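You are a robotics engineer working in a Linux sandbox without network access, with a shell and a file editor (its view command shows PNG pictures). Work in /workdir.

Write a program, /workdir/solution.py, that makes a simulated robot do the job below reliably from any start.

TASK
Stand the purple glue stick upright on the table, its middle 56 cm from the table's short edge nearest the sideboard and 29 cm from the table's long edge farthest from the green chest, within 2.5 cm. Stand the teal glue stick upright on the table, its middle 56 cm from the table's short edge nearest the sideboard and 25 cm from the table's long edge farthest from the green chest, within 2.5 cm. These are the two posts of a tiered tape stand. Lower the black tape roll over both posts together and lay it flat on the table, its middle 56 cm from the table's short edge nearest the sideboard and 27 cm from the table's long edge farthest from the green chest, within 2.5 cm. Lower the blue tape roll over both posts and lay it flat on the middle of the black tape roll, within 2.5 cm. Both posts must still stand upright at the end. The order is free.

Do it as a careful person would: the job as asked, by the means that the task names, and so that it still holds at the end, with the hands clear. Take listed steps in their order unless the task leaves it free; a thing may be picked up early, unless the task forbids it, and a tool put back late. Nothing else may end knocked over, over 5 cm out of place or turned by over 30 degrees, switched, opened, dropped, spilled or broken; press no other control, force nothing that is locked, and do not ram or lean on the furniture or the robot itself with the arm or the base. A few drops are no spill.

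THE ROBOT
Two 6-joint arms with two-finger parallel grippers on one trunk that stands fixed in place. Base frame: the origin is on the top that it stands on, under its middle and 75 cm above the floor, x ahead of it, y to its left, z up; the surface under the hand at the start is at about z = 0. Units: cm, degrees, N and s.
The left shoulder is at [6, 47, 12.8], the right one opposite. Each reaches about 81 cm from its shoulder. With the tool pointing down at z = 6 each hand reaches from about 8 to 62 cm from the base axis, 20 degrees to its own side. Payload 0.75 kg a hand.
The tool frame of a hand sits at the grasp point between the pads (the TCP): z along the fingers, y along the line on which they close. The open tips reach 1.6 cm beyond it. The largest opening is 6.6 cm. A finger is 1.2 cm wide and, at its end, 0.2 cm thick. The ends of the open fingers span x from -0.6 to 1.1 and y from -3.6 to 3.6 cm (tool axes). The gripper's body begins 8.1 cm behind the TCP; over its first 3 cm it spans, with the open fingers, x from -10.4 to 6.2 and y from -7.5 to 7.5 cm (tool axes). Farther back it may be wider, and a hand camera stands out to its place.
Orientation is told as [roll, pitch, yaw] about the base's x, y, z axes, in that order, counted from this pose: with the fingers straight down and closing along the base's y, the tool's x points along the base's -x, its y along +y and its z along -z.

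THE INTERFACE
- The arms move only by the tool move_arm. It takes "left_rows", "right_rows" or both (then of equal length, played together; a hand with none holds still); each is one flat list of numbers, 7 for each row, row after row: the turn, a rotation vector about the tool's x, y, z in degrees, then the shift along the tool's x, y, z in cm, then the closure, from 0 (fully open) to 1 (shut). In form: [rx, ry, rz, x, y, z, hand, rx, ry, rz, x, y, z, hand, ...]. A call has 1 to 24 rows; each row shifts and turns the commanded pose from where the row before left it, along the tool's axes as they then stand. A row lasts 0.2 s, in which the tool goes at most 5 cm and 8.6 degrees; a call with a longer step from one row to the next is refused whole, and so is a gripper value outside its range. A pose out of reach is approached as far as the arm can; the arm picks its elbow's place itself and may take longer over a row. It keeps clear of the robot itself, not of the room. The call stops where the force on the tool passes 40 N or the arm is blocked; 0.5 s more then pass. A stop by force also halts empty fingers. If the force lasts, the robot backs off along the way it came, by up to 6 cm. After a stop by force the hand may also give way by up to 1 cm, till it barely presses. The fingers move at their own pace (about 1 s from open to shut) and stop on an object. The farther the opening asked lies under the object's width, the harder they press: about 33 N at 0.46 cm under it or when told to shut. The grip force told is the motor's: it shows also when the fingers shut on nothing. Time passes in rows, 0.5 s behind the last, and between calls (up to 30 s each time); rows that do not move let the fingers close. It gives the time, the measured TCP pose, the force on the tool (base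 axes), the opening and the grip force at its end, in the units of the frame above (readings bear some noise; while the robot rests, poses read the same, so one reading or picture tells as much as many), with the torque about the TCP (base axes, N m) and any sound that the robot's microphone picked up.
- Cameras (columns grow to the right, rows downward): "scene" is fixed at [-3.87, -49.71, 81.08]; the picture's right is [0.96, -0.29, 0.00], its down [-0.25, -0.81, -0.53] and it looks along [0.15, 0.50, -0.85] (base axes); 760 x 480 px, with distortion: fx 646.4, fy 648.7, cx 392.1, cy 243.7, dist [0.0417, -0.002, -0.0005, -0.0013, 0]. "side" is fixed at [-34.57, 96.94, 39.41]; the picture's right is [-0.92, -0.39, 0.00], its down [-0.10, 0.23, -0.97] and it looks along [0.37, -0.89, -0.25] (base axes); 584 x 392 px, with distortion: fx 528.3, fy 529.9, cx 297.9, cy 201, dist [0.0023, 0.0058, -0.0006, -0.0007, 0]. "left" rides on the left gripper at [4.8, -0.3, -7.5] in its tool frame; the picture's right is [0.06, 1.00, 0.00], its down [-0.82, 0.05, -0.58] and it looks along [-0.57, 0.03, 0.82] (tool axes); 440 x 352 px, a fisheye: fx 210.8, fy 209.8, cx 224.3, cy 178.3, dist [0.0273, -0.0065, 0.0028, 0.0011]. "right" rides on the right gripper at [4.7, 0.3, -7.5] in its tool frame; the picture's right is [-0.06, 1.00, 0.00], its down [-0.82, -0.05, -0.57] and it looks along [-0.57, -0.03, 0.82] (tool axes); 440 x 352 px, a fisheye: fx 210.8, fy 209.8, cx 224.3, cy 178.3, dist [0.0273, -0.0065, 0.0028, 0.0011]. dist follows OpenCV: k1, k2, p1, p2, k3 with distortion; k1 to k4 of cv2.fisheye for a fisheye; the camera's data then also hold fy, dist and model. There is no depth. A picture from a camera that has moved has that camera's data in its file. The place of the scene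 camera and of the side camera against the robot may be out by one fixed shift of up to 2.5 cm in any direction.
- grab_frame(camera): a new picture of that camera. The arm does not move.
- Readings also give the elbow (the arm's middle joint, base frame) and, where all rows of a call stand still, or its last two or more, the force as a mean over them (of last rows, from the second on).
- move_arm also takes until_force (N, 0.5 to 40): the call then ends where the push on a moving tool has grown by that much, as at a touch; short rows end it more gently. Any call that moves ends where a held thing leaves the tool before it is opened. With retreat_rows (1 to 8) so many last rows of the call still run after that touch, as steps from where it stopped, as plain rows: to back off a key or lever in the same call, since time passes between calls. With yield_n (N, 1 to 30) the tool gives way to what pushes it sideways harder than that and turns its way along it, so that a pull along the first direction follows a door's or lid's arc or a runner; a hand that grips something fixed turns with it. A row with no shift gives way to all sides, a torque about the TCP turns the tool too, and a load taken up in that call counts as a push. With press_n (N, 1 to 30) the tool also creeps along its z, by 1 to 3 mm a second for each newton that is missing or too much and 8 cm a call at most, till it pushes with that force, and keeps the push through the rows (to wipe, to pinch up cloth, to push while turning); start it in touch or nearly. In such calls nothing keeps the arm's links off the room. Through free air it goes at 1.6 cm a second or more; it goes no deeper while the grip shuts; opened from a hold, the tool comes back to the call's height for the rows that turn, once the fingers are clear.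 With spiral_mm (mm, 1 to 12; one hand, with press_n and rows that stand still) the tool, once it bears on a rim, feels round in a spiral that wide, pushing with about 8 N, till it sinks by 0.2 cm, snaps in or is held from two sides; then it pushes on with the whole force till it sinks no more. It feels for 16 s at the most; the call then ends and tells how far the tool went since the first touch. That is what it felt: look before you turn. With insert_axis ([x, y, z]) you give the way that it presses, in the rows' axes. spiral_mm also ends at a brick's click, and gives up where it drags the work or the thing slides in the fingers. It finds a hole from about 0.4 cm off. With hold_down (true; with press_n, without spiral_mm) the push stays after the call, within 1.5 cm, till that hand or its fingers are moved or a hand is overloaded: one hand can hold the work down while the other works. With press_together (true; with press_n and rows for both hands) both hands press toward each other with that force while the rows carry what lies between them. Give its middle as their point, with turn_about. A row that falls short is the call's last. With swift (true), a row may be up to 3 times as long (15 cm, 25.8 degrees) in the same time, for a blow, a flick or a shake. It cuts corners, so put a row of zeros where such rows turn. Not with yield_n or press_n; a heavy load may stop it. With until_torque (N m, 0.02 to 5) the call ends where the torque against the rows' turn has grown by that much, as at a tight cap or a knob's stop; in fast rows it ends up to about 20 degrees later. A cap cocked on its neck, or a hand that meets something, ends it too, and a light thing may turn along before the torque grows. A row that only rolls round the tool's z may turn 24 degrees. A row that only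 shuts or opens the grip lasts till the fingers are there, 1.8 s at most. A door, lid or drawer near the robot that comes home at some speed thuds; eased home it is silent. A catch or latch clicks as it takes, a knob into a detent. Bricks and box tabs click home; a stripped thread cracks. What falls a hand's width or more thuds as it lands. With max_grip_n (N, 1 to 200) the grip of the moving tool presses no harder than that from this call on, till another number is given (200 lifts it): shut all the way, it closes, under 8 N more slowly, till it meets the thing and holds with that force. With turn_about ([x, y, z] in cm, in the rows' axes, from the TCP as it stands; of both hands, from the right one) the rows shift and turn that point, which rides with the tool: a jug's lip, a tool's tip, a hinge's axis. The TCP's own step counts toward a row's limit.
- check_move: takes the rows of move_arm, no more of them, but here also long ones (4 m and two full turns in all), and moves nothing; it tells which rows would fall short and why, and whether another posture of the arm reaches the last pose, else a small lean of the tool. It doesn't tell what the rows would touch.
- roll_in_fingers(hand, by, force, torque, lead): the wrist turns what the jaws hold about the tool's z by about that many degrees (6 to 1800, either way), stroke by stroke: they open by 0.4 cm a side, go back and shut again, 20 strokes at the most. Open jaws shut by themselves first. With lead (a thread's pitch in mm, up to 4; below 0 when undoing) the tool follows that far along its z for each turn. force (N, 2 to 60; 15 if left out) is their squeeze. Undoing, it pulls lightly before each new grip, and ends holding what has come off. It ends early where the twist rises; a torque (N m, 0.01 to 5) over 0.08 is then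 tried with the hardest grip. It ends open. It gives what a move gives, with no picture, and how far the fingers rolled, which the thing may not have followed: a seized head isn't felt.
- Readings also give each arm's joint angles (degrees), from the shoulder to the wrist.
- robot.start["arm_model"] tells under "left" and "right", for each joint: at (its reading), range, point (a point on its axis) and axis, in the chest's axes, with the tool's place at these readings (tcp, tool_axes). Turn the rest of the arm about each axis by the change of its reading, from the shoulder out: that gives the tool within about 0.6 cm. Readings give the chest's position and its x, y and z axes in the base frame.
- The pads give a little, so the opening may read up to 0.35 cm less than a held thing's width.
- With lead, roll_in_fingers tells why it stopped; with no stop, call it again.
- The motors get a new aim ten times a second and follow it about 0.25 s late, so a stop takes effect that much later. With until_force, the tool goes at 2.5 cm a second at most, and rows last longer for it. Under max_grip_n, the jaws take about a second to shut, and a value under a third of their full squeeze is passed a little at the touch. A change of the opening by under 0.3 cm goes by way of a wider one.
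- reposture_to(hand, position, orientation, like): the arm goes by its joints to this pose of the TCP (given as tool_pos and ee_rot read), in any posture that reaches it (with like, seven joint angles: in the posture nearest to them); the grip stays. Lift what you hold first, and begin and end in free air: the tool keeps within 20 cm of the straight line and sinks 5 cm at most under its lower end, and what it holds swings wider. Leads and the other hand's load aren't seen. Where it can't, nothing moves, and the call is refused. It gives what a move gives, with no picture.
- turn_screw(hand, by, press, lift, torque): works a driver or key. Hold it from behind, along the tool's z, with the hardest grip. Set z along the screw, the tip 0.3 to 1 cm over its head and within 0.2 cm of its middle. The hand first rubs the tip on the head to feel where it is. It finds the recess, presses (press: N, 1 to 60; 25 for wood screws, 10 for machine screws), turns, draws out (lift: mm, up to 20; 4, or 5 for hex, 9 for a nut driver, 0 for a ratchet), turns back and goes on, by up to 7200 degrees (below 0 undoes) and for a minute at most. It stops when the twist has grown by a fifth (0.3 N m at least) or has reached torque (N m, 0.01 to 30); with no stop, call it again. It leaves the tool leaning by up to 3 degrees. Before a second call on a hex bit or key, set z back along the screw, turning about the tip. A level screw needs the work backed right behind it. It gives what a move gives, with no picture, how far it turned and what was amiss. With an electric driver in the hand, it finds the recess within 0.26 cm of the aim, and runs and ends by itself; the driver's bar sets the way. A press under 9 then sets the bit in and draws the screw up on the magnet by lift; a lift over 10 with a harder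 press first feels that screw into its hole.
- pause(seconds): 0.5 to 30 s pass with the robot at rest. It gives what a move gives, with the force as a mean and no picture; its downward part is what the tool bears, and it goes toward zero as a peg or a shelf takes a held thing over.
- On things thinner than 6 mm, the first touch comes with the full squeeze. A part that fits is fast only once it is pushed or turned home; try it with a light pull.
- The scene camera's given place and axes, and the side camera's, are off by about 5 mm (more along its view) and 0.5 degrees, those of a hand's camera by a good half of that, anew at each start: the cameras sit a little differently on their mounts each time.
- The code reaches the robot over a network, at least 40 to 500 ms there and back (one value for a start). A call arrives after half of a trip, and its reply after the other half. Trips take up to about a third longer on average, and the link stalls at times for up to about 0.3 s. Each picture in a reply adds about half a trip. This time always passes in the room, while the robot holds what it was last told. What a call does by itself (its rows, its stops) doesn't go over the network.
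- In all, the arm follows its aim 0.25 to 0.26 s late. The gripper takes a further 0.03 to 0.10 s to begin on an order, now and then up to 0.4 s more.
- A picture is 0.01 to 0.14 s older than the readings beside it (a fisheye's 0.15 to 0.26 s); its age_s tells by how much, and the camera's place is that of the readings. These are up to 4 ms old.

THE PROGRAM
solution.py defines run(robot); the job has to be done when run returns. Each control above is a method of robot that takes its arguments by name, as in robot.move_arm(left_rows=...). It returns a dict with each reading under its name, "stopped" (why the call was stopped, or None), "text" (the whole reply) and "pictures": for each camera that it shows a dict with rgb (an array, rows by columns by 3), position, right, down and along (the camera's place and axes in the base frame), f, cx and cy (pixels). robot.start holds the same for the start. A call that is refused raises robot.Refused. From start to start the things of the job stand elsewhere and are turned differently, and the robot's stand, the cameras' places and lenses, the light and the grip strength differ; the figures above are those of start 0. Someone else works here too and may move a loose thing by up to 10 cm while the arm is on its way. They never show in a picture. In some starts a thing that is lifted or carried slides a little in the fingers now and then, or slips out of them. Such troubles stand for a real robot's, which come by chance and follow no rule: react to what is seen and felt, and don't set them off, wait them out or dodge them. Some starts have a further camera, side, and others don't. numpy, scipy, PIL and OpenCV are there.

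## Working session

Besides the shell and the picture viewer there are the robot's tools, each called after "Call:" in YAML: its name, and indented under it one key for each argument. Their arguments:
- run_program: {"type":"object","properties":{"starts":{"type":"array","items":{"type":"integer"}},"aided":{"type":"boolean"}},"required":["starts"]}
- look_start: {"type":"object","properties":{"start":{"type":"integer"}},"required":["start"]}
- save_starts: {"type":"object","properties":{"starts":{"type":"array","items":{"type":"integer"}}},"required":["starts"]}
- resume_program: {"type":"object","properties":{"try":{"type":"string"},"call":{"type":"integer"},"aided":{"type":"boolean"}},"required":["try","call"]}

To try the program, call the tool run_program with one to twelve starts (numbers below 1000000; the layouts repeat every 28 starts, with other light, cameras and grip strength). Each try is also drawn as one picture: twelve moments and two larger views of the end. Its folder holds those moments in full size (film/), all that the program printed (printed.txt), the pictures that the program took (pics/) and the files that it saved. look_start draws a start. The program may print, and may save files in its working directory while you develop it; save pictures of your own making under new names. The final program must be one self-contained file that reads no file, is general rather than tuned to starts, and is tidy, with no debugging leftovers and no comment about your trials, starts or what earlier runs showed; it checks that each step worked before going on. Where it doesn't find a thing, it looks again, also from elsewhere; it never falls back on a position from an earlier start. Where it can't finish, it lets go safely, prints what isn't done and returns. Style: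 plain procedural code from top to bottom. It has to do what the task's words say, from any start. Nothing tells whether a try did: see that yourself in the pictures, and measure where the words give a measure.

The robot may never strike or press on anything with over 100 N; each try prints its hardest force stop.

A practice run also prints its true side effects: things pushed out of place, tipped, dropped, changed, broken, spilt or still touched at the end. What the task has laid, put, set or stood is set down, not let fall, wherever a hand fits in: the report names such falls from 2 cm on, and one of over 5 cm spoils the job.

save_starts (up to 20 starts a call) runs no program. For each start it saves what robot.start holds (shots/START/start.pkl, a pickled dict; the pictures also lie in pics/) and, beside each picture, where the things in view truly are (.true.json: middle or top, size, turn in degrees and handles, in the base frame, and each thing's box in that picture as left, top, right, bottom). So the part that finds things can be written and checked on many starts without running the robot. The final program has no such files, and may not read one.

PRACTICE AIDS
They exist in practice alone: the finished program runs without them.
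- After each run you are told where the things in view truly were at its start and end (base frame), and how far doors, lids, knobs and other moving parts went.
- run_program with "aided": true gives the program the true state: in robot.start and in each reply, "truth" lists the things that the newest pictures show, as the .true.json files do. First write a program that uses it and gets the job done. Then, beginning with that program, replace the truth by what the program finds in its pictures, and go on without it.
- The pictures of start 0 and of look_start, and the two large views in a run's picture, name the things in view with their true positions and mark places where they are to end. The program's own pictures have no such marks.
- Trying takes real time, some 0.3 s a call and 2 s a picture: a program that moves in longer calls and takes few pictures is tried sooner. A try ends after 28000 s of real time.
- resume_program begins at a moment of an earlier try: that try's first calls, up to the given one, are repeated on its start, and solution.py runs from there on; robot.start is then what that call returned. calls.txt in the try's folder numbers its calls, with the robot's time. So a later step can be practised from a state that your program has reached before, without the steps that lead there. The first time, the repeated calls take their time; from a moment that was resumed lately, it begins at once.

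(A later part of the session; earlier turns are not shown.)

```bash
cd /workdir && ls -la . src runs && cat src/a_base.py
```

```text
.:
total 120
drwxr-xr-x  8 agent agent  4096 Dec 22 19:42 .
drwxr-xr-x 22 root  root   4096 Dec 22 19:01 ..
-rw-r--r--  1 agent agent   347 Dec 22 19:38 build.py
-rw-r--r--  1 agent agent  2736 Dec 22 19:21 cal.py
-rw-r--r--  1 agent agent  1030 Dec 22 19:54 dev.py
-rw-r--r--  1 agent agent   638 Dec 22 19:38 exp1.py
-rw-r--r--  1 agent agent  1445 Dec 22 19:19 geo.py
-rw-r--r--  1 agent agent  2237 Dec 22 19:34 kin.py
-rw-r--r--  1 agent agent   805 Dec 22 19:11 mont.py
drwxr-xr-x  2 agent agent  4096 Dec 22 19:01 pics
-rw-r--r--  1 agent agent  4742 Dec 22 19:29 reg.py
drwxr-xr-x 13 agent agent  4096 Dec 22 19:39 runs
-rw-r--r--  1 agent agent  1143 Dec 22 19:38 shim.py
drwxr-xr-x 42 agent agent  4096 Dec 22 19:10 shots
-rw-r--r--  1 agent agent 19297 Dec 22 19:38 solution.py
drwxr-xr-x  2 agent agent  4096 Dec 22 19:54 src
drwxr-xr-x  3 agent agent  4096 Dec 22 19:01 start0
-rw-r--r--  1 agent agent   808 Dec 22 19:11 summ.py
-rw-r--r--  1 agent agent   666 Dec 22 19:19 t1.py
-rw-r--r--  1 agent agent   834 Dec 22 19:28 t2.py
-rw-r--r--  1 agent agent  1798 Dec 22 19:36 t3.py
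-rw-r--r--  1 agent agent  1267 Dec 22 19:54 t4.py
-rw-r--r--  1 agent agent   366 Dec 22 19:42 t5.py
drwxr-xr-x  2 agent agent  4096 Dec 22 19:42 tmp

runs:
total 52
drwxr-xr-x 13 agent agent 4096 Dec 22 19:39 .
drwxr-xr-x  8 agent agent 4096 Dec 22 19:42 ..
drwxr-xr-x  3 agent agent 4096 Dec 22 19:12 003_start14
drwxr-xr-x  3 agent agent 4096 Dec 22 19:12 004_start25
drwxr-xr-x  4 agent agent 4096 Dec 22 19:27 005_start0
drwxr-xr-x  4 agent agent 4096 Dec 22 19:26 005_start14
drwxr-xr-x  4 agent agent 4096 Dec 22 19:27 005_start25
drwxr-xr-x  4 agent agent 4096 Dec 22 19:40 006_start1
drwxr-xr-x  4 agent agent 4096 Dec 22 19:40 006_start14
drwxr-xr-x  4 agent agent 4096 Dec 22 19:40 006_start16
drwxr-xr-x  4 agent agent 4096 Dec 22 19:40 006_start3
drwxr-xr-x  4 agent agent 4096 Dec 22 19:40 006_start32
drwxr-xr-x  4 agent agent 4096 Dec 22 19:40 006_start9

src:
total 48
drwxr-xr-x 2 agent agent 4096 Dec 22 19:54 .
drwxr-xr-x 8 agent agent 4096 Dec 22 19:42 ..
-rw-r--r-- 1 agent agent 7955 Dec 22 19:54 a_base.py
-rw-r--r-- 1 agent agent 9641 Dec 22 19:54 b_cam.py
-rw-r--r-- 1 agent agent 4183 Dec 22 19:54 c_calib.py
-rw-r--r-- 1 agent agent 9963 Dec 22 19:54 d_things.py
"""Build a tiered tape stand: two glue sticks as posts, two tape rolls lowered over them.

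The scene camera's picture of the tablecloth serves as a map. Every hand picture is matched
to it, which gives the hand's true pose; the things are then measured in those pictures.
Units are cm and degrees. A pose is a 4 x 4 matrix in the base frame.
"""
import cv2
import numpy as np
from scipy.optimize import least_squares
from scipy.spatial.transform import Rotation

HANDS = ("right", "left")
SIDE = {"right": -1, "left": 1}
UP = np.array([0.0, 0.0, 1.0])
FULL_OPENING = 6.6
PLAY = np.array([0.12, 0.12, 0.08, 0.2, 0.2, 0.8])  # what the joints' play leaves open of a hand's pose

# The map of the table plane.
CELL = 0.15
MAP_X, MAP_Y = np.arange(-22, 64, CELL), np.arange(-82, 56, CELL)
GRID = np.stack(np.meshgrid(MAP_X, MAP_Y, [0.0], indexing="ij"), -1)[:, :, 0]

state = {}


class Trouble(Exception):
    """A step did not work."""


# ---------------------------------------------------------------- geometry

def unit(v):
    v = np.asarray(v, float)
    return v / np.maximum(np.linalg.norm(v, axis=-1, keepdims=True), 1e-9)


def rotation(vector):
    return cv2.Rodrigues(np.radians(np.asarray(vector, float)))[0]


def turn_of(matrix):
    return Rotation.from_matrix(matrix[:3, :3]).as_rotvec(degrees=True)


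def frame(position, axes=np.eye(3)):
    pose = np.eye(4)
    pose[:3, :3], pose[:3, 3] = axes, position
    return pose


def tool_pose(position, yaw=0.0, pitch=0.0, roll=0.0):
    axes = Rotation.from_euler("xyz", [roll, pitch, yaw], degrees=True).as_matrix()
    return frame(position, axes @ np.diag([-1.0, 1.0, -1.0]))


def nudged(pose, change):
    """The pose shifted by change[:3] and turned on the spot by change[3:], in base axes."""
    return frame(pose[:3, 3] + change[:3], rotation(change[3:]) @ pose[:3, :3])


def shifted(pose, shift):
    return frame(pose[:3, 3] + shift, pose[:3, :3])


def change_between(old, new):
    return np.r_[new[:3, 3] - old[:3, 3], turn_of(new[:3, :3] @ old[:3, :3].T)]


def apply(pose, points):
    return np.asarray(points) @ pose[:3, :3].T + pose[:3, 3]


def heading(angle):
    return np.array([np.cos(np.radians(angle)), np.sin(np.radians(angle)), 0.0])


def gap(a, b):
    """Distance in the table's plane."""
    return np.linalg.norm(np.asarray(a)[..., :2] - np.asarray(b)[..., :2], axis=-1)


# ---------------------------------------------------------------- the arms

def read_arm(start, hand):
    """The arm's chain of turning joints, and as yet no knowledge of its errors."""
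    model = start["arm_model"][hand]
    chest = frame(start["chest position"], np.array(start["chest axes"]).T)
    used = [i for i, axis in enumerate(model["axis"]) if np.any(axis)]
    tool_axes = Rotation.from_matrix(np.array(model["tool_axes"]).T).as_matrix()
    return {"used": used,
            "at": np.array(model["at"])[used],
            "range": np.array(model["range"])[used],
            "points": apply(chest, np.array(model["point"])[used]),
            "axes": unit(np.array(model["axis"])[used] @ chest[:3, :3].T),
            "tool": chest @ frame(model["tcp"], tool_axes),
            "offsets": np.zeros(len(used)),
            "mount": np.zeros(6),
            "drift": np.zeros(6),
            "closure": 0.0}


def chain(hand, joints):
    """The tool's pose at these joint angles, and the joints' points and axes."""
    arm = state[hand]
    motion, points, axes = np.eye(4), [], []
    for point, axis, angle in zip(arm["points"], arm["axes"], joints - arm["at"]):
        points.append(apply(motion, point))
        axes.append(motion[:3, :3] @ axis)
        turn = rotation(axis * angle)
        motion = motion @ frame(point - turn @ point, turn)
    return motion @ arm["tool"], np.array(points), np.array(axes)


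def read_joints(hand):
    return np.array(state["reply"][hand + "_joint angles"])[state[hand]["used"]]


def read_pose(hand):
    roll, pitch, yaw = state["reply"][hand + "_ee_rot"]
    return tool_pose(state["reply"][hand + "_tool_pos"], yaw, pitch, roll)


def read_opening(hand):
    return state["reply"][hand + "_grip_width"]


def modelled_pose(hand, joints, reading, offsets):
    """Where the tool is if the joints read wrong by these offsets."""
    return chain(hand, joints + offsets)[0] @ np.linalg.inv(chain(hand, joints)[0]) @ reading


def true_pose(hand):
    arm = state[hand]
    pose = modelled_pose(hand, read_joints(hand), read_pose(hand), arm["offsets"])
    return nudged(pose, arm["drift"])


def solve_joints(hand, pose):
    """Joint readings that bring the tool to this pose, elbow up; None if out of reach."""
    arm = state[hand]
    away = pose[:3, 3] - 20 * pose[:3, 2] - arm["points"][0]
    waist = -SIDE[hand] * np.degrees(np.arctan2(away[1], away[0]))
    joints = np.array([waist, 0.0, 90.0, 0.0, 90.0, 0.0])
    start, _, axes = chain(hand, joints)
    joints[5] = change_between(start, pose)[3:] @ axes[5]
    for _ in range(40):
        reached, points, axes = chain(hand, joints)
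        error = change_between(reached, pose)
        if np.abs(error).max() < 0.01:
            joints -= arm["offsets"]
            joints[5] = (joints[5] + 180) % 360 - 180
            inside = (joints > arm["range"][:, 0] + 3) & (joints < arm["range"][:, 1] - 3)
            return joints if inside.all() else None
        jacobian = np.r_[np.radians(np.cross(axes, reached[:3, 3] - points)).T, axes.T]
        step = np.linalg.solve(jacobian.T @ jacobian + 1e-5 * np.eye(6), jacobian.T @ error)
        joints += step * min(1.0, 20 / np.abs(step).max())
    return None


def send_path(hand, path, **options):
    """Play a list of poses as rows; the first stands for the pose that is commanded now."""
    rows = []
    for old, new in zip(path, path[1:]):
        step = np.linalg.inv(old) @ new
        rows.append([*turn_of(step), *step[:3, 3], state[hand]["closure"]])
    for first in range(0, len(rows), 24):
        flat = [float(value) for row in rows[first:first + 24] for value in row]
        state["reply"] = state["robot"].move_arm(**{hand + "_rows": flat}, **options)
        if state["reply"]["stopped"]:
            return False
    return True


def move(hand, pose, pace=3.0, **options):
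    """One straight move toward a true pose, pace cm a row. False if it was stopped."""
    aim = solve_joints(hand, nudged(pose, -state[hand]["drift"]))
    if aim is None:
        raise Trouble(f"the {hand} hand can't reach {np.round(pose[:3, 3], 1)}")
    joints, now = read_joints(hand), read_pose(hand)
    change = change_between(chain(hand, joints)[0], chain(hand, aim)[0])
    count = int(max(1, np.ceil(np.linalg.norm(change[:3]) / pace),
                    np.ceil(np.abs(aim - joints).max() / (2.0 * min(pace, 3.0) + 1))))
    path = [now]
    for share in np.arange(1, count + 1) / count:
        turn = change_between(chain(hand, joints)[0], chain(hand, joints + share * (aim - joints))[0])
        path.append(nudged(now, np.r_[share * change[:3], turn[3:]]))
    fine = [now]
    for pose_k in path[1:]:
        step = change_between(fine[-1], pose_k)
        parts = int(np.ceil(np.linalg.norm(step[3:]) / 8.0 + 1e-6))
        fine += [nudged(fine[-1], step * k / parts) for k in range(1, parts + 1)]
    return send_path(hand, fine, **options)


def go(hand, pose, pace=3.0, within=None):
    """Move there; with within, correct until the tool is that near."""
    for _ in range(5):
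        if not move(hand, pose, pace):
            raise Trouble(f"the {hand} arm was stopped: {state['reply']['stopped']}")
        error = change_between(true_pose(hand), pose)
        if within is None or (np.linalg.norm(error[:3]) < within and np.linalg.norm(error[3:]) < 1):
            return


def set_opening(hand, width):
    state[hand]["closure"] = float(np.clip(1 - width / FULL_OPENING, 0, 1))
    send_path(hand, [np.eye(4)] * 2)


def park(hand):
    go(hand, tool_pose([33, 47 * SIDE[hand], 28]))
```

```bash
cd /workdir && cat src/b_cam.py
```

```text
# ---------------------------------------------------------------- pictures

def grab(camera):
    shot = dict(state["robot"].grab_frame(camera=camera)["pictures"][camera])
    axes = Rotation.from_matrix(np.array([shot["right"], shot["down"], shot["along"]]).T)
    shot.update(camera=camera, told=frame(shot["position"], axes.as_matrix()))
    if camera in HANDS:
        shot.update(joints=read_joints(camera), reading=read_pose(camera),
                    opening=read_opening(camera), drift=state[camera]["drift"])
    shot["pose"] = camera_pose(shot)
    shot["clear"] = clear_pixels(shot)
    return shot


def hand_pose(shot):
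    pose = modelled_pose(shot["camera"], shot["joints"], shot["reading"], state[shot["camera"]]["offsets"])
    return nudged(pose, shot["drift"])


def camera_pose(shot):
    if shot["camera"] not in HANDS:
        return nudged(shot["told"], state["scene error"])
    on_tool = nudged(np.linalg.inv(shot["reading"]) @ shot["told"], state[shot["camera"]]["mount"])
    return hand_pose(shot) @ on_tool


def project(shot, points, pose=None):
    """Pixels of points in the base frame; far outside the picture if they are not in front."""
    pose = shot["pose"] if pose is None else pose
    x, y, z = np.moveaxis((np.asarray(points, float) - pose[:3, 3]) @ pose[:3, :3], -1, 0)
    k = np.r_[shot.get("dist", []), np.zeros(5)]
    if shot.get("model") == "fisheye":
        radius = np.hypot(x, y) + 1e-9
        angle = np.arctan2(radius, z)
        r2 = angle * angle
        scale = angle * (1 + r2 * (k[0] + r2 * (k[1] + r2 * (k[2] + r2 * k[3])))) / radius
        u, v, hidden = x * scale, y * scale, angle > 1.45
    else:
        x, y = x / np.maximum(z, 1.0), y / np.maximum(z, 1.0)
        r2 = x * x + y * y
        scale = 1 + r2 * (k[0] + r2 * (k[1] + r2 * k[4]))
        u = x * scale + 2 * k[2] * x * y + k[3] * (r2 + 2 * x * x)
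        v = y * scale + 2 * k[3] * x * y + k[2] * (r2 + 2 * y * y)
        hidden = (z < 1) | (r2 > 1.5)
    pixels = np.stack([u * shot["f"] + shot["cx"], v * shot.get("fy", shot["f"]) + shot["cy"]], -1)
    return np.where(hidden[..., None], -1e4, pixels)


def sample(image, pixels):
    """The image's values at these pixels, 0 outside."""
    flat = np.asarray(pixels, np.float32).reshape(-1, 2)
    padded = np.pad(flat, ((0, -len(flat) % 256), (0, 0))).reshape(-1, 256, 2)
    values = cv2.remap(np.asarray(image, np.float32), padded, None, cv2.INTER_LINEAR)
    return values.reshape(-1, *image.shape[2:])[:len(flat)].reshape(*pixels.shape[:-1], *image.shape[2:])


def blur(image, sigma):
    return cv2.GaussianBlur(np.asarray(image, np.float32), (0, 0), sigma)


def paint_hull(mask, shot, points, value, pose=None):
    """Fill the outline that a convex body has in the picture."""
    pixels = project(shot, points, pose)
    pixels = pixels[pixels[:, 0] > -1e3]
    if len(pixels) > 2:
        cv2.fillConvexPoly(mask, cv2.convexHull(np.rint(pixels).astype(np.int32)), value)


# A finger in sections: z, least and greatest x, inner and outer face from the plane of its tip.
FINGER = [(1.7, -0.7, 0.9, -0.05, 0.3), (-3.4, -1.8, 2.1, 0.1, 2.7), (-6.0, -2.8, 2.4, 0.2, 2.9),
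          (-8.0, -3.0, 2.4, 0.3, 2.9)]


def finger_points(opening, side, sections=FINGER):
    return np.array([[x, side * (opening / 2 + y), z]
                     for z, x0, x1, y0, y1 in sections for x in (x0, x1) for y in (y0, y1)])


def clear_pixels(shot):
    """1 where the picture shows the room, 0 on the fingers and outside the lens."""
    mask = np.ones(shot["rgb"].shape[:2], np.uint8)
    if shot["camera"] in HANDS:
        rows, columns = np.indices(mask.shape)
        mask[np.hypot(columns - shot["cx"], rows - shot["cy"]) > 1.1 * shot["f"]] = 0
        on_tool = np.linalg.inv(hand_pose(shot)) @ shot["pose"]
        for side in (-1, 1):
            for k in range(len(FINGER) - 1):
                paint_hull(mask, shot, finger_points(shot["opening"], side, FINGER[k:k + 2]), 0, on_tool)
    return cv2.erode(mask, np.ones((5, 5), np.uint8)).astype(np.float32)


# ---------------------------------------------------------------- the cloth as a map

def window_round(centre, reach):
    i, j = (centre[0] - MAP_X[0]) / CELL, (centre[1] - MAP_Y[0]) / CELL
    n = reach / CELL
    return np.s_[int(max(0, i - n)):int(max(0, i + n)), int(max(0, j - n)):int(max(0, j + n))]


def top_view(shot, window):
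    """The picture laid onto the table's plane, and where it is valid."""
    pixels = project(shot, GRID[window])
    return sample(shot["rgb"], pixels), (sample(shot["clear"], pixels) > 0.99).astype(np.float32)


def pattern(colours, valid):
    """The cloth's stripes in colour and brightness, freed from light and shadow."""
    total = colours.sum(2) + 15
    stripes = np.dstack([colours @ [1, -0.5, -0.5] / total, np.log(total) / 4])
    valid, weight = valid[..., None], blur(valid, 8)[..., None] + 1e-3
    stripes = blur((stripes - blur(stripes * valid, 8) / weight) * valid, 0.7)
    return (stripes / np.sqrt(blur(stripes ** 2, 12) / weight + 0.008 ** 2)).astype(np.float32)


def make_map(scene):
    colours, valid = top_view(scene, np.s_[:, :])
    state["map"] = pattern(colours, valid)


def match_patches(shot, search, half=16):
    """Pairs of table points: where a patch of this picture seems to lie, where the map has it."""
    window = window_round(shot["pose"][:3, 3], min(36, 1.5 * shot["pose"][2, 3]))
    colours, valid = top_view(shot, window)
    stripes, cloth, span = pattern(colours, valid), state["map"], half + search
    pairs = []
    for i in range(half, valid.shape[0] - half, half):
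        for j in range(half, valid.shape[1] - half, half):
            patch = np.s_[i - half:i + half + 1, j - half:j + half + 1]
            a, b = i + window[0].start, j + window[1].start
            if valid[patch].mean() < 0.85 or not (span <= a < len(MAP_X) - span and span <= b < len(MAP_Y) - span):
                continue
            likeness = cv2.matchTemplate(cloth[a - span:a + span + 1, b - span:b + span + 1],
                                         stripes[patch], cv2.TM_CCOEFF_NORMED)
            m, n = np.unravel_index(likeness.argmax(), likeness.shape)
            if 0 < m < 2 * search and 0 < n < 2 * search and 0.45 < likeness[m, n]:
                peak = [m + peak_offset(likeness[m - 1:m + 2, n]), n + peak_offset(likeness[m, n - 1:n + 2])]
                pairs.append([*GRID[a, b], *(GRID[a, b, :2] + (np.array(peak) - search) * CELL), 0,
                              likeness[m, n] ** 2])
    pairs = np.array(pairs).reshape(-1, 7)
    return pairs[:, :3], pairs[:, 3:6], pairs[:, 6]


def peak_offset(three):
    return 0.5 * (three[0] - three[2]) / min(three[0] - 2 * three[1] + three[2], -1e-9)


def rays_to(pose, points):
    return (points - pose[:3, 3]) @ pose[:3, :3]


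def on_table(pose, rays):
    rays = rays @ pose[:3, :3].T
    return pose[:2, 3] - rays[:, :2] * (pose[2, 3] / rays[:, 2:])


def register(shot, search, slack):
    """Correct a hand picture's pose by the map; slack is how far off it may be, in units of PLAY.

    Gives the agreeing patches as rays of this camera and points of the map, or None.
    """
    seen, mapped, weights = match_patches(shot, search)
    if len(seen) >= 10 and search > 8:
        agreeing = cv2.findHomography(seen[:, :2], mapped[:, :2], cv2.RANSAC, 0.3,
                                      maxIters=20000, confidence=0.9999)[1].ravel() > 0
        seen, mapped, weights = seen[agreeing], mapped[agreeing], weights[agreeing]
    if len(seen) < 10:
        return None
    rays, tool = rays_to(shot["pose"], seen), hand_pose(shot)
    on_tool = np.linalg.inv(tool) @ shot["pose"]

    def misses(change):
        return on_table(nudged(tool, change) @ on_tool, rays) - mapped[:, :2]

    def residuals(change):
        return np.r_[(misses(change) * weights[:, None] / 0.06).ravel(), change / (slack * PLAY)]

    change = least_squares(residuals, np.zeros(6), loss="soft_l1").x
    change = least_squares(residuals, change, loss="cauchy").x
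    agreeing = np.linalg.norm(misses(change), axis=1) < 0.2
    if agreeing.sum() < max(10, 0.4 * len(seen)):
        return None
    shot["drift"] = change_between(nudged(tool, -shot["drift"]), nudged(tool, change))
    shot["pose"] = camera_pose(shot)
    return rays[agreeing], mapped[agreeing], weights[agreeing]


def adjust(scene, shots, matches):
    """Fit the scene camera's error and the arms' joint offsets and camera mounts to the matches."""
    scene_rays = [rays_to(scene["pose"], mapped) for _, mapped, _ in matches]
    spread = np.r_[[1.5] * 3, [0.5] * 3, np.tile([1, 1, 1, 3, 3, 3] + [0.3] * 6, 2),
                   np.tile(PLAY, len(shots))]

    def residuals(values):
        state["scene error"] = values[:6]
        for k, hand in enumerate(HANDS):
            state[hand]["offsets"], state[hand]["mount"] = values[6 + 12 * k:18 + 12 * k].reshape(2, 6)
        scene["pose"] = camera_pose(scene)
        parts = [values / spread]
        for shot, drift, (rays, _, weights), theirs in zip(shots, values[30:].reshape(-1, 6), matches, scene_rays):
            shot["drift"] = drift
            shot["pose"] = camera_pose(shot)
            miss = on_table(shot["pose"], rays) - on_table(scene["pose"], theirs)
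            parts.append((miss * weights[:, None] / 0.1).ravel())
        return np.concatenate(parts)

    start = np.concatenate([state["scene error"], *(state[h][k] for h in HANDS for k in ("offsets", "mount")),
                            np.zeros(6 * len(shots))])
    residuals(least_squares(residuals, start, x_scale=spread, max_nfev=12, ftol=1e-4).x)
```

```bash
cd /workdir && cat src/c_calib.py src/d_things.py
```

```text
def calibrate(scene, shots):
    """Bring the scene camera and both arms into agreement; gives the pictures that matched."""
    for search, slack in ((40, 20), (8, 4), (4, 2)):
        make_map(scene)
        matches = [register(shot, search, slack) for shot in shots]
        matched = [(shot, match) for shot, match in zip(shots, matches) if match is not None]
        if search > 8:
            matched = without_misfits(matched)
        note("calibrate", search, [0 if m is None else len(m[0]) for m in matches], len(matched))
        if any(sum(shot["camera"] == hand for shot, _ in matched) < 2 for hand in HANDS):
            raise Trouble("the hand pictures don't match the scene picture")
        for shot in shots:
            shot["drift"] = np.zeros(6)
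        adjust(scene, *zip(*matched))
        for shot in shots:
            shot["pose"] = camera_pose(shot)
    make_map(scene)
    return [shot for shot, _ in matched]


def without_misfits(matched):
    """Drop pictures that have locked onto the wrong repeat of the cloth's pattern."""
    kept = []
    for hand in HANDS:
        own = [(shot, match) for shot, match in matched if shot["camera"] == hand]
        drifts = np.array([shot["drift"] for shot, _ in own]).reshape(-1, 6)
        apart = np.linalg.norm(drifts[:, None, :2] - drifts[None, :, :2], axis=-1)
        if own:
            votes = (apart < 1.8) @ [len(match[0]) for _, match in own]
            kept += [pair for pair, distance in zip(own, apart[votes.argmax()]) if distance < 1.8]
    return kept


def balance_colours(shots):
    """Per camera, the gains that make the cloth look grey on the whole."""
    for camera in {shot["camera"] for shot in shots}:
        means = []
        for shot in shots:
            if shot["camera"] == camera:
                colours, valid = top_view(shot, window_round([15, -5], 22))
                means.append(blur(colours, 12)[blur(valid, 12) > 0.98])
        means = np.concatenate(means) + 1
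        state["gains", camera] = 1 / np.median(3 * means / means.sum(1, keepdims=True), axis=0)


def edge_points(shot, across):
    """Points where the cloth gives way to the yellower floor, going along -x (across 0) or -y (1)."""
    colours, valid = top_view(shot, np.s_[:, :])
    colours = colours * state["gains", shot["camera"]]
    blueness = colours[..., 2] / (colours.sum(2) + 3)
    valid = valid * (gap(GRID, shot["pose"][:3, 3]) < 1.2 * shot["pose"][2, 3])
    blueness, valid, grid = (np.moveaxis(a, across, 1) for a in (blueness, valid, GRID))
    points, band = [], 12
    for i in range(0, len(valid) - 16, 16):
        profile, seen = blueness[i:i + 16].mean(0), valid[i:i + 16].min(0)
        step = np.convolve(profile, np.repeat([1, -1], band) / band, "same")
        step *= np.convolve(seen, np.ones(2 * band + 8), "same") > 2 * band + 7.5
        if step.max() > 0.05:
            first = np.argmax(step > 0.05)
            j = first + np.argmax(step[first:first + 2 * band])
            points.append((grid[i + 8, j, :2] + grid[i + 7, j - 1, :2]) / 2)
    return points


def find_corner(shots):
    """The table's frame: at the corner of the long edge behind the robot and the short edge on its right."""
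    edges = [np.reshape([point for shot in shots for point in edge_points(shot, across)], (-1, 2))
             for across in (0, 1)]
    edges = [points[points[:, across] < limit] for across, (points, limit) in enumerate(zip(edges, (0, -45)))]
    if min(len(points) for points in edges) < 4:
        return None
    best = (0, None)
    for angle in np.arange(-8, 8, 0.1):
        axes, support, corner = rotation(angle * UP), [], np.zeros(3)
        for across, points in enumerate(edges):
            distances = points @ axes[:2, across]
            votes = np.exp(-((distances[:, None] - distances) / 0.25) ** 2)
            weights = votes[votes.sum(1).argmax()]
            support.append(weights.sum())
            corner += axes[:, across] * np.average(distances, weights=weights)
        if min(support) > 3 and sum(support) > best[0]:
            best = (sum(support), frame(corner, axes))
    note("corner", [len(e) for e in edges], best[0])
    return best[1]


# ---------------------------------------------------------------- finding the things

# A thing's pose has its origin in the middle of its bottom and its z along its axis.
THINGS = {"purple": {"title": "purple glue stick", "radius": 1.25, "height": 9.7},
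          "teal": {"title": "teal glue stick", "radius": 1.25, "height": 9.7},
          "black": {"title": "black tape roll", "radius": 5.75, "height": 4.8},
          "blue": {"title": "blue tape roll", "radius": 5.6, "height": 2.5}}
STICKS, ROLLS = ("purple", "teal"), ("black", "blue")
CAP_BEGINS = 5.8
HOLE_RADIUS, CORE_RADIUS = 3.8, 4.1


def ramp(values, low, high):
    return np.clip((values - low) / (high - low), 0, 1)


def colour_map(shot, name):
    """How much each pixel looks like this colour, from 0 to 1; "light" is the logarithm of brightness."""
    if "colours" not in shot:
        rgb = blur(shot["rgb"], 0.6) * state["gains", shot["camera"]].astype(np.float32)
        hue, saturation, value = cv2.split(cv2.cvtColor(rgb / 255, cv2.COLOR_RGB2HSV))

        def tint(middle, width, low, high):
            return ramp(np.abs((hue - middle + 180) % 360 - 180), 1.6 * width, width) * ramp(saturation, low, high)

        light = np.log(rgb.mean(2) + 8)
        usual = np.median(light[shot["clear"] > 0])
        shot["colours"] = {"purple": tint(272, 17, 0.15, 0.3), "teal": tint(174, 14, 0.25, 0.45),
                           "blue": tint(219, 12, 0.08, 0.2), "black": ramp(saturation, 0.3, 0.15) * ramp(value, 0.8, 0.6),
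                           "white": ramp(saturation, 0.4, 0.25) * ramp(light - usual, -0.1, 0.5),
                           "tan": tint(38, 14, 0.05, 0.15), "light": light}
    return shot["colours"][name]


def ring(radius, z, count):
    angles = np.arange(count) * 2 * np.pi / count
    return np.c_[radius * np.cos(angles), radius * np.sin(angles), np.full(count, z)]


def stick_scores(shot, name, feet, axes):
    """How well the picture shows a stick with these feet and axes, and how much of it is in view."""
    across = unit(np.cross(axes, feet - shot["pose"][:3, 3]))

    def pixels(heights, offsets):
        points = [feet + height * axes + offset * across for height in heights for offset in offsets]
        return project(shot, np.stack(points, 1))

    cap, white = colour_map(shot, name), colour_map(shot, "white")
    on_cap, on_body = pixels((6.8, 7.8, 8.8), (-0.7, 0, 0.7)), pixels((0.8, 2, 3.4, 4.8), (-0.6, 0.6))
    coloured = sample(cap, on_cap).mean(1) - sample(cap, pixels((7, 8.6), (-1.9, 1.9))).mean(1)
    covered = np.linalg.norm(on_body - on_cap[:, 1:2], axis=-1) < np.linalg.norm(on_cap[:, :1] - on_cap[:, 2:3], axis=-1)
    pale = np.where(covered, 0.6, sample(white, on_body)).mean(1) - 0.5 * sample(white, pixels((1.5, 4), (-1.9, 1.9))).mean(1)
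    return np.maximum(coloured, 0) * (0.15 + np.maximum(pale, 0)), sample(shot["clear"], on_cap).mean(1)


def roll_scores(shot, name, feet):
    """The same for a roll that lies flat: a band of tape round a paler core."""
    def pixels(radius):
        return project(shot, feet[:, None] + ring(radius, THINGS[name]["height"], 20))

    band, core = pixels(4.9), pixels(3.9)
    light, clear = colour_map(shot, "light"), sample(shot["clear"], band)
    paler = ramp(sample(light, core) - sample(light, pixels(4.6)), 0, 0.3)
    if name == "blue":
        likeness = sample(colour_map(shot, name), band) * (1 - 0.6 * sample(colour_map(shot, name), pixels(3.4)))
    else:
        likeness = sample(colour_map(shot, name), band) * paler * (0.4 + 0.6 * sample(colour_map(shot, "tan"), core))
    return (likeness * clear).sum(1) / np.maximum(clear.sum(1), 12), clear.mean(1)


def search(name, shots, near, reach, level=0.0, lying=False):
    """The most likely pose of a thing resting at this level within reach of a point, and its score."""
    steps = np.arange(-reach, reach + 0.01, 0.35)
    spots = np.stack(np.meshgrid(steps + near[0], steps + near[1], [level]), -1).reshape(-1, 3)
    spots = spots[(gap(spots, near) <= reach) & (spots[:, 0] > -12) & (spots[:, 0] < 50)]
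    if name in STICKS:
        caps = spots + UP * (THINGS[name]["radius"] if lying else 7.8)
        seen = sum(sample(blur(colour_map(shot, name), 2) * shot["clear"], project(shot, caps)) for shot in shots)
        caps = caps[np.argsort(-seen)[:3000]]
        directions = np.array([heading(angle) for angle in range(0, 360, 12)] if lying else [UP])
        axes = np.tile(directions, (len(caps), 1))
        feet = np.repeat(caps, len(directions), 0) - 7.8 * axes
        results = [stick_scores(shot, name, feet, axes) for shot in shots]
    else:
        feet, axes = spots, np.tile(UP, (len(spots), 1))
        results = [roll_scores(shot, name, feet) for shot in shots]
    scores, views = np.moveaxis(np.array(results), 1, 0)
    views = views * (views > 0.6)
    total = (scores * views).sum(0) / np.maximum(views.sum(0), min(len(shots), 2))
    best = total.argmax()
    across = unit(np.cross(axes[best], [0.6, 0.8, 0.0] if axes[best, 2] > 0.5 else UP))
    return frame(feet[best], np.c_[np.cross(across, axes[best]), across, axes[best]]), total[best]


def outline(shot, pose, rings):
    """Points on the visible outline of a round convex body, in its own frame, and the outline's normals."""
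    points = np.concatenate([ring(radius, z, 48) for radius, z in rings])
    pixels = project(shot, apply(pose, points))
    if pixels.min() < -1e3:
        return np.zeros((0, 3)), np.zeros((0, 2))
    hull = cv2.convexHull(pixels.astype(np.float32), returnPoints=False).ravel()
    lengths = np.r_[0, np.cumsum(np.linalg.norm(np.roll(pixels[hull], -1, 0) - pixels[hull], axis=1))]
    places = np.linspace(0, lengths[-1], 60, endpoint=False)
    points = np.stack([np.interp(places, lengths, points[np.r_[hull, hull[0]], k]) for k in range(3)], 1)
    return points, outward_normals(project(shot, apply(pose, points)))


def outward_normals(pixels):
    normals = unit(np.roll(pixels, -1, 0) - np.roll(pixels, 1, 0)) @ [[0, -1], [1, 0]]
    return normals * np.sign(((pixels - pixels.mean(0)) * normals).sum())


def contours(shot, name, pose):
    """A thing's edges: points in its frame, normals in the picture, and the colour behind the normals."""
    radius, height = THINGS[name]["radius"], THINGS[name]["height"]
    if name in ROLLS:
        core, rim = ring(CORE_RADIUS, height, 72), ring(radius, height, 72)
        return [(core, -outward_normals(project(shot, apply(pose, core))), name),
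                (rim, outward_normals(project(shot, apply(pose, rim))), name)]
    cap = [(radius, CAP_BEGINS), (radius, height - 0.55), (radius - 0.12, height - 0.25), (radius - 0.45, height)]
    points, normals = outline(shot, pose, [(radius - 0.05, 0.0)] + cap)
    body = points[:, 2] < CAP_BEGINS - 0.3
    return [(*outline(shot, pose, cap), name), (points[body], normals[body], "white")]


def find_edges(shot, pixels, normals, colour, reach):
    """For each point, how far along its normal the colour ends at a sharp edge, and how plainly."""
    steps = np.arange(-reach - 4, reach + 4.1, 0.5)
    line = pixels[:, None] + steps[None, :, None] * normals[:, None]
    rgb, own = np.sqrt(sample(shot["rgb"], line) + 8), sample(colour_map(shot, colour), line)

    def shift(values, by):
        return values[:, 8 + by:len(steps) - 8 + by]

    sharpness = np.linalg.norm(shift(rgb, 1) + shift(rgb, 2) - shift(rgb, -1) - shift(rgb, -2), axis=-1)
    behind = sum(shift(own, -k) for k in (4, 6, 8)) / 3
    ahead = sum(shift(own, k) for k in (3, 5)) / 2
    even = 1 / (1 + np.linalg.norm(shift(rgb, -4) - shift(rgb, -8), axis=-1))
    clear = sample(shot["clear"], line)
    strength = sharpness * even * behind * (1 - 0.6 * ahead) * shift(clear, -4) * shift(clear, 4)
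    best = strength.argmax(1)
    return steps[8 + best], strength[np.arange(len(best)), best], clear[:, len(steps) // 2] > 0.9


def fit(shots, name, pose, slack, reach=0.7):
    """Refine a pose on the edges in these pictures.

    slack is how far it may move, in its own axes and about its middle. Gives the pose and the share
    of its visible outline that agrees.
    """
    middle = frame([0, 0, THINGS[name]["height"] / 2])
    slack, change = np.asarray(slack, float), np.zeros(6)

    def posed(values):
        return pose @ middle @ frame(values[:3], rotation(values[3:])) @ np.linalg.inv(middle)

    for share in (1, 1, 0.5, 0.3, 0.2):
        found, visible = [], 0
        for shot in shots:
            scale = shot["f"] / np.linalg.norm((posed(change) @ middle)[:3, 3] - shot["pose"][:3, 3])
            span = max(2.5, round(reach * share * scale))
            for points, normals, colour in contours(shot, name, posed(change)):
                if len(points):
                    pixels = project(shot, apply(posed(change), points))
                    offsets, strengths, clear = find_edges(shot, pixels, normals, colour, span)
                    good = clear & (strengths > 0.25)
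                    visible += clear.sum()
                    found.append((shot, points[good], normals[good], (pixels + offsets[:, None] * normals)[good],
                                  np.sqrt(np.minimum(strengths[good] / 1.5, 1)), 0.6 + 0.1 * span))
        if sum(len(part[1]) for part in found) < 12:
            return pose, 0.0

        def misses(values):
            return [((project(shot, apply(posed(values), points)) - edges) * normals).sum(1)
                    for shot, points, normals, edges, _, _ in found]

        def residuals(values):
            parts = [miss * part[4] / part[5] for miss, part in zip(misses(values), found)]
            return np.concatenate([*(np.sign(p) * np.sqrt(np.log1p(p * p)) for p in parts), values / slack])

        change = least_squares(residuals, change, x_scale=np.minimum(slack, 1), max_nfev=15).x
    return posed(change), (np.abs(np.concatenate(misses(change))) < 1.3).sum() / max(visible, 30)


ON_TABLE = [3, 3, 1e-3, 1e-3, 1e-3, 1e-3]
```

```bash
cd /workdir && cat build.py shim.py exp1.py dev.py t4.py mont.py geo.py
```

```text
import sys,glob,re
parts=sorted(glob.glob('src/[a-y]_*.py'))+[sys.argv[1] if len(sys.argv)>1 and sys.argv[1]!='final' else 'src/z_main.py']
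s=''.join(open(p).read() for p in parts)
if 'final' in sys.argv:
    s=''.join(l for l in s.splitlines(True) if not re.match(r'\s*note\(',l))
else: s+=open('shim.py').read()
open('solution.py','w').write(s)


# ======== dev shim
import pickle as _pk, time as _tm, traceback as _tb
_LOG=[]; _NOTES=[]
def note(*a):
    _NOTES.append(f"[{len(_LOG)} t={state.get('reply',{}).get('time_s')}] "+' '.join(np.array2string(np.asarray(x),precision=2,suppress_small=True,max_line_width=200) if isinstance(x,(np.ndarray,np.floating,float)) else str(x) for x in a))
class _Rec:
    def __init__(s,r): s._r=r; s.start=r.start; s.Refused=r.Refused
    def __getattr__(s,n):
        f=getattr(s._r,n)
        def g(**k):
            o=f(**k); _LOG.append((n,k,o))
            if o.get('stopped'): note('STOPPED',o['stopped'],'|',o['text'][:300].replace('\n','; '))
            if 'sound' in o.get('text','') or 'heard' in o.get('text',''): note('SOUND',[l for l in o['text'].split('\n') if 'sound' in l or 'heard' in l])
            return o
        return g
_run=run
def run(robot):
    try: _run(_Rec(robot))
    except BaseException:
        note(_tb.format_exc()); print(_tb.format_exc()[-400:])
    finally:
        _pk.dump({'start':robot.start,'calls':_LOG,'keep':state.get('keep')},open('log.pkl','wb')); open('notes.txt','w').write('\n'.join(_NOTES)+'\n')
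VIEWS={"right":[(22,-28,22,0),(22,-10,22,0),(21,0,18,0),(20,-14,19,-70),(10,-20,20,90),(42,-50,22,0)],
       "left":[(20,26,22,0),(10,22,20,-90),(20,8,20,0),(20,8,18,70)]}
def run(robot):
    state.update(robot=robot,reply=robot.start); state["scene error"]=np.zeros(6)
    for h in HANDS: state[h]=read_arm(robot.start,h)
    for h in HANDS: park(h)
    K=[grab('scene'),grab('side')]
    for h in HANDS:
        for x,y,z,yaw in VIEWS[h]:
            go(h,tool_pose([x,y,z],yaw)); K.append(grab(h))
            note(h,read_pose(h)[:3,3],chain(h,read_joints(h))[0][:3,3],state['reply'][h+'_ee_rot'])
        park(h)
    state['keep']=K
import glob,pickle,numpy as np,cv2,json,time
np.set_printoptions(precision=2,suppress=True,linewidth=200)
from mont import mont
VERB=[True]
def note(*a):
    if VERB[0]: print(*a)
exec(''.join(open(p).read() for p in sorted(glob.glob('src/[a-y]_*.py'))))
def init(start):
    state.clear();state.update(reply=start); state["scene error"]=np.zeros(6)
    for h in HANDS: state[h]=read_arm(start,h)
def draw(shot,name,pose,im=None,z=2):
    if im is None: im=cv2.resize(shot['rgb'][...,::-1].copy(),None,fx=z,fy=z,interpolation=cv2.INTER_CUBIC)
    for pts,n,c in contours(shot,name,pose):
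        for u,v in project(shot,apply(pose,pts)): cv2.circle(im,(int(round((u+.5)*z-.5)),int(round((v+.5)*z-.5))),1,(0,255,255),-1) if u>-100 else 0
    return im
def named(things):
    T={}
    st=[t for t in things if t['name']=='glue stick']
    for t in things:
        if t['name']=='duct tape':T['black']=t
        if t['name']=='masking tape':T['blue']=t
        if t['name']=='work table':T['table']=t
    T['sticks']=st
    return T
from dev import *
import geo,cal,sys
VERB[0]=False
for s in (1,9,14,16,32,3):
    L=pickle.load(open(f'runs/006_start{s}/log.pkl','rb'));K=L['keep'];init(L['start'])
    if 'cal' in sys.argv:
        ok=calibrate(K[0],K[2:]);pickle.dump((dict(state),K),open(f'tmp/cal{s}.pkl','wb'))
    st,K=pickle.load(open(f'tmp/cal{s}.pkl','rb'));state.update(st)
    S=[K[0]]+K[2:];balance_colours(S);t0=time.time()
    C=find_corner(K[2:]);T=named(geo.truth(s));tc=np.array([-10,T['table']['top'][1]-76.2,0])
    print(s,'scene',state['scene error'],'corner err',C[:3,3]-tc,turn_of(C)[2].round(1),f'{time.time()-t0:.1f}s','mounts',state['right']['mount'][:3],state['left']['mount'][:3])
    for n in THINGS:
        t0=time.time();P,sc=search(n,S,[15,-3],42);t1=time.time()-t0
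        P1,sc1=search(n,S[:1],[15,-3],42)
        F,q=fit(S[1:],n,P,ON_TABLE)
        c=min(T['sticks'],key=lambda t:gap(t['centre'],P[:3,3])) if n in STICKS else T[n]
        rel=(np.linalg.inv(C)@F)[:2,3]-(np.array(c['centre'])-tc)[:2]
        each=[fit([k],n,P,ON_TABLE) for k in S]
        print(f'   {n} sc={sc:.2f} scene-only {sc1:.2f} d={gap(P1[:3,3],P[:3,3]):.1f} q={q:.2f} coarse',(P-F)[:2,3],'rel err',rel,f'{t1:.1f}s',' '.join(f'{gap(a[:3,3],F[:3,3]):.2f}/{b:.1f}' for a,b in each if b>0))
import sys,cv2,numpy as np
def mont(files,out,cols,scale=1.0,labels=None):
    ims=[cv2.imread(f) if isinstance(f,str) else f for f in files]
    h=max(i.shape[0] for i in ims);w=max(i.shape[1] for i in ims)
    rows=(len(ims)+cols-1)//cols
    M=np.zeros((rows*h,cols*w,3),np.uint8)
    for k,i in enumerate(ims):
        i=i.copy()
        cv2.putText(i,str(labels[k]) if labels else str(k),(5,22),0,0.7,(0,255,255),2)
        M[k//cols*h:k//cols*h+i.shape[0],k%cols*w:k%cols*w+i.shape[1]]=i
    if scale!=1: M=cv2.resize(M,None,fx=scale,fy=scale,interpolation=cv2.INTER_AREA if scale<1 else cv2.INTER_CUBIC)
    cv2.imwrite(out,M)
if __name__=='__main__':
    for b in range(0,28,9):
        r=list(range(b,b+9))
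        mont([f'shots/{s}/pics/000_scene.png' for s in r],f'tmp/scene_{b}.png',3,0.85,r)
import numpy as np,cv2,pickle,json,glob
def axes(p): return np.array([p['right'],p['down'],p['along']],float)
def project(p,P):
    P=np.asarray(P,float); c=(P-np.asarray(p['position']))@axes(p).T
    d=np.asarray(p['dist'])
    if p['model']=='fisheye':
        r=np.hypot(c[...,0],c[...,1])+1e-9; th=np.arctan2(r,c[...,2]); t2=th*th
        s=th*(1+t2*(d[0]+t2*(d[1]+t2*(d[2]+t2*d[3]))))/r
        x,y=c[...,0]*s,c[...,1]*s
        bad=th>1.5
    else:
        z=np.maximum(c[...,2],1e-3); a,b=c[...,0]/z,c[...,1]/z; r2=a*a+b*b
        k=1+r2*(d[0]+r2*(d[1]+r2*d[4]))
        x=a*k+2*d[2]*a*b+d[3]*(r2+2*a*a); y=b*k+d[2]*(r2+2*b*b)+2*d[3]*a*b
        bad=(c[...,2]<1)|(r2>1.5)
    uv=np.stack([x*p['f']+p['cx'],y*p['fy']+p['cy']],-1)
    uv[bad]=-1e4
    return uv
def topview(p,x0,x1,y0,y1,res,z=0):
    xs=np.arange(x1,x0,-res); ys=np.arange(y1,y0,-res)
    X,Y=np.meshgrid(xs,ys,indexing='ij')
    uv=project(p,np.stack([X,Y,np.full_like(X,z)],-1)).astype(np.float32)
    return cv2.remap(p['rgb'],uv[...,0],uv[...,1],cv2.INTER_LINEAR)
def load(s): return pickle.load(open(f'shots/{s}/start.pkl','rb'))
def truth(s):
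    th={}
    for f in glob.glob(f'shots/{s}/pics/*.true.json'):
        for t in json.load(open(f))['things']:
            th[(t['name'],tuple(t.get('centre',t.get('top'))))]=t
    return list(th.values())
def loadpic(f):
    p=json.load(open(f.replace('.png','.json'))); p['rgb']=cv2.imread(f)[...,::-1].copy(); return p
```

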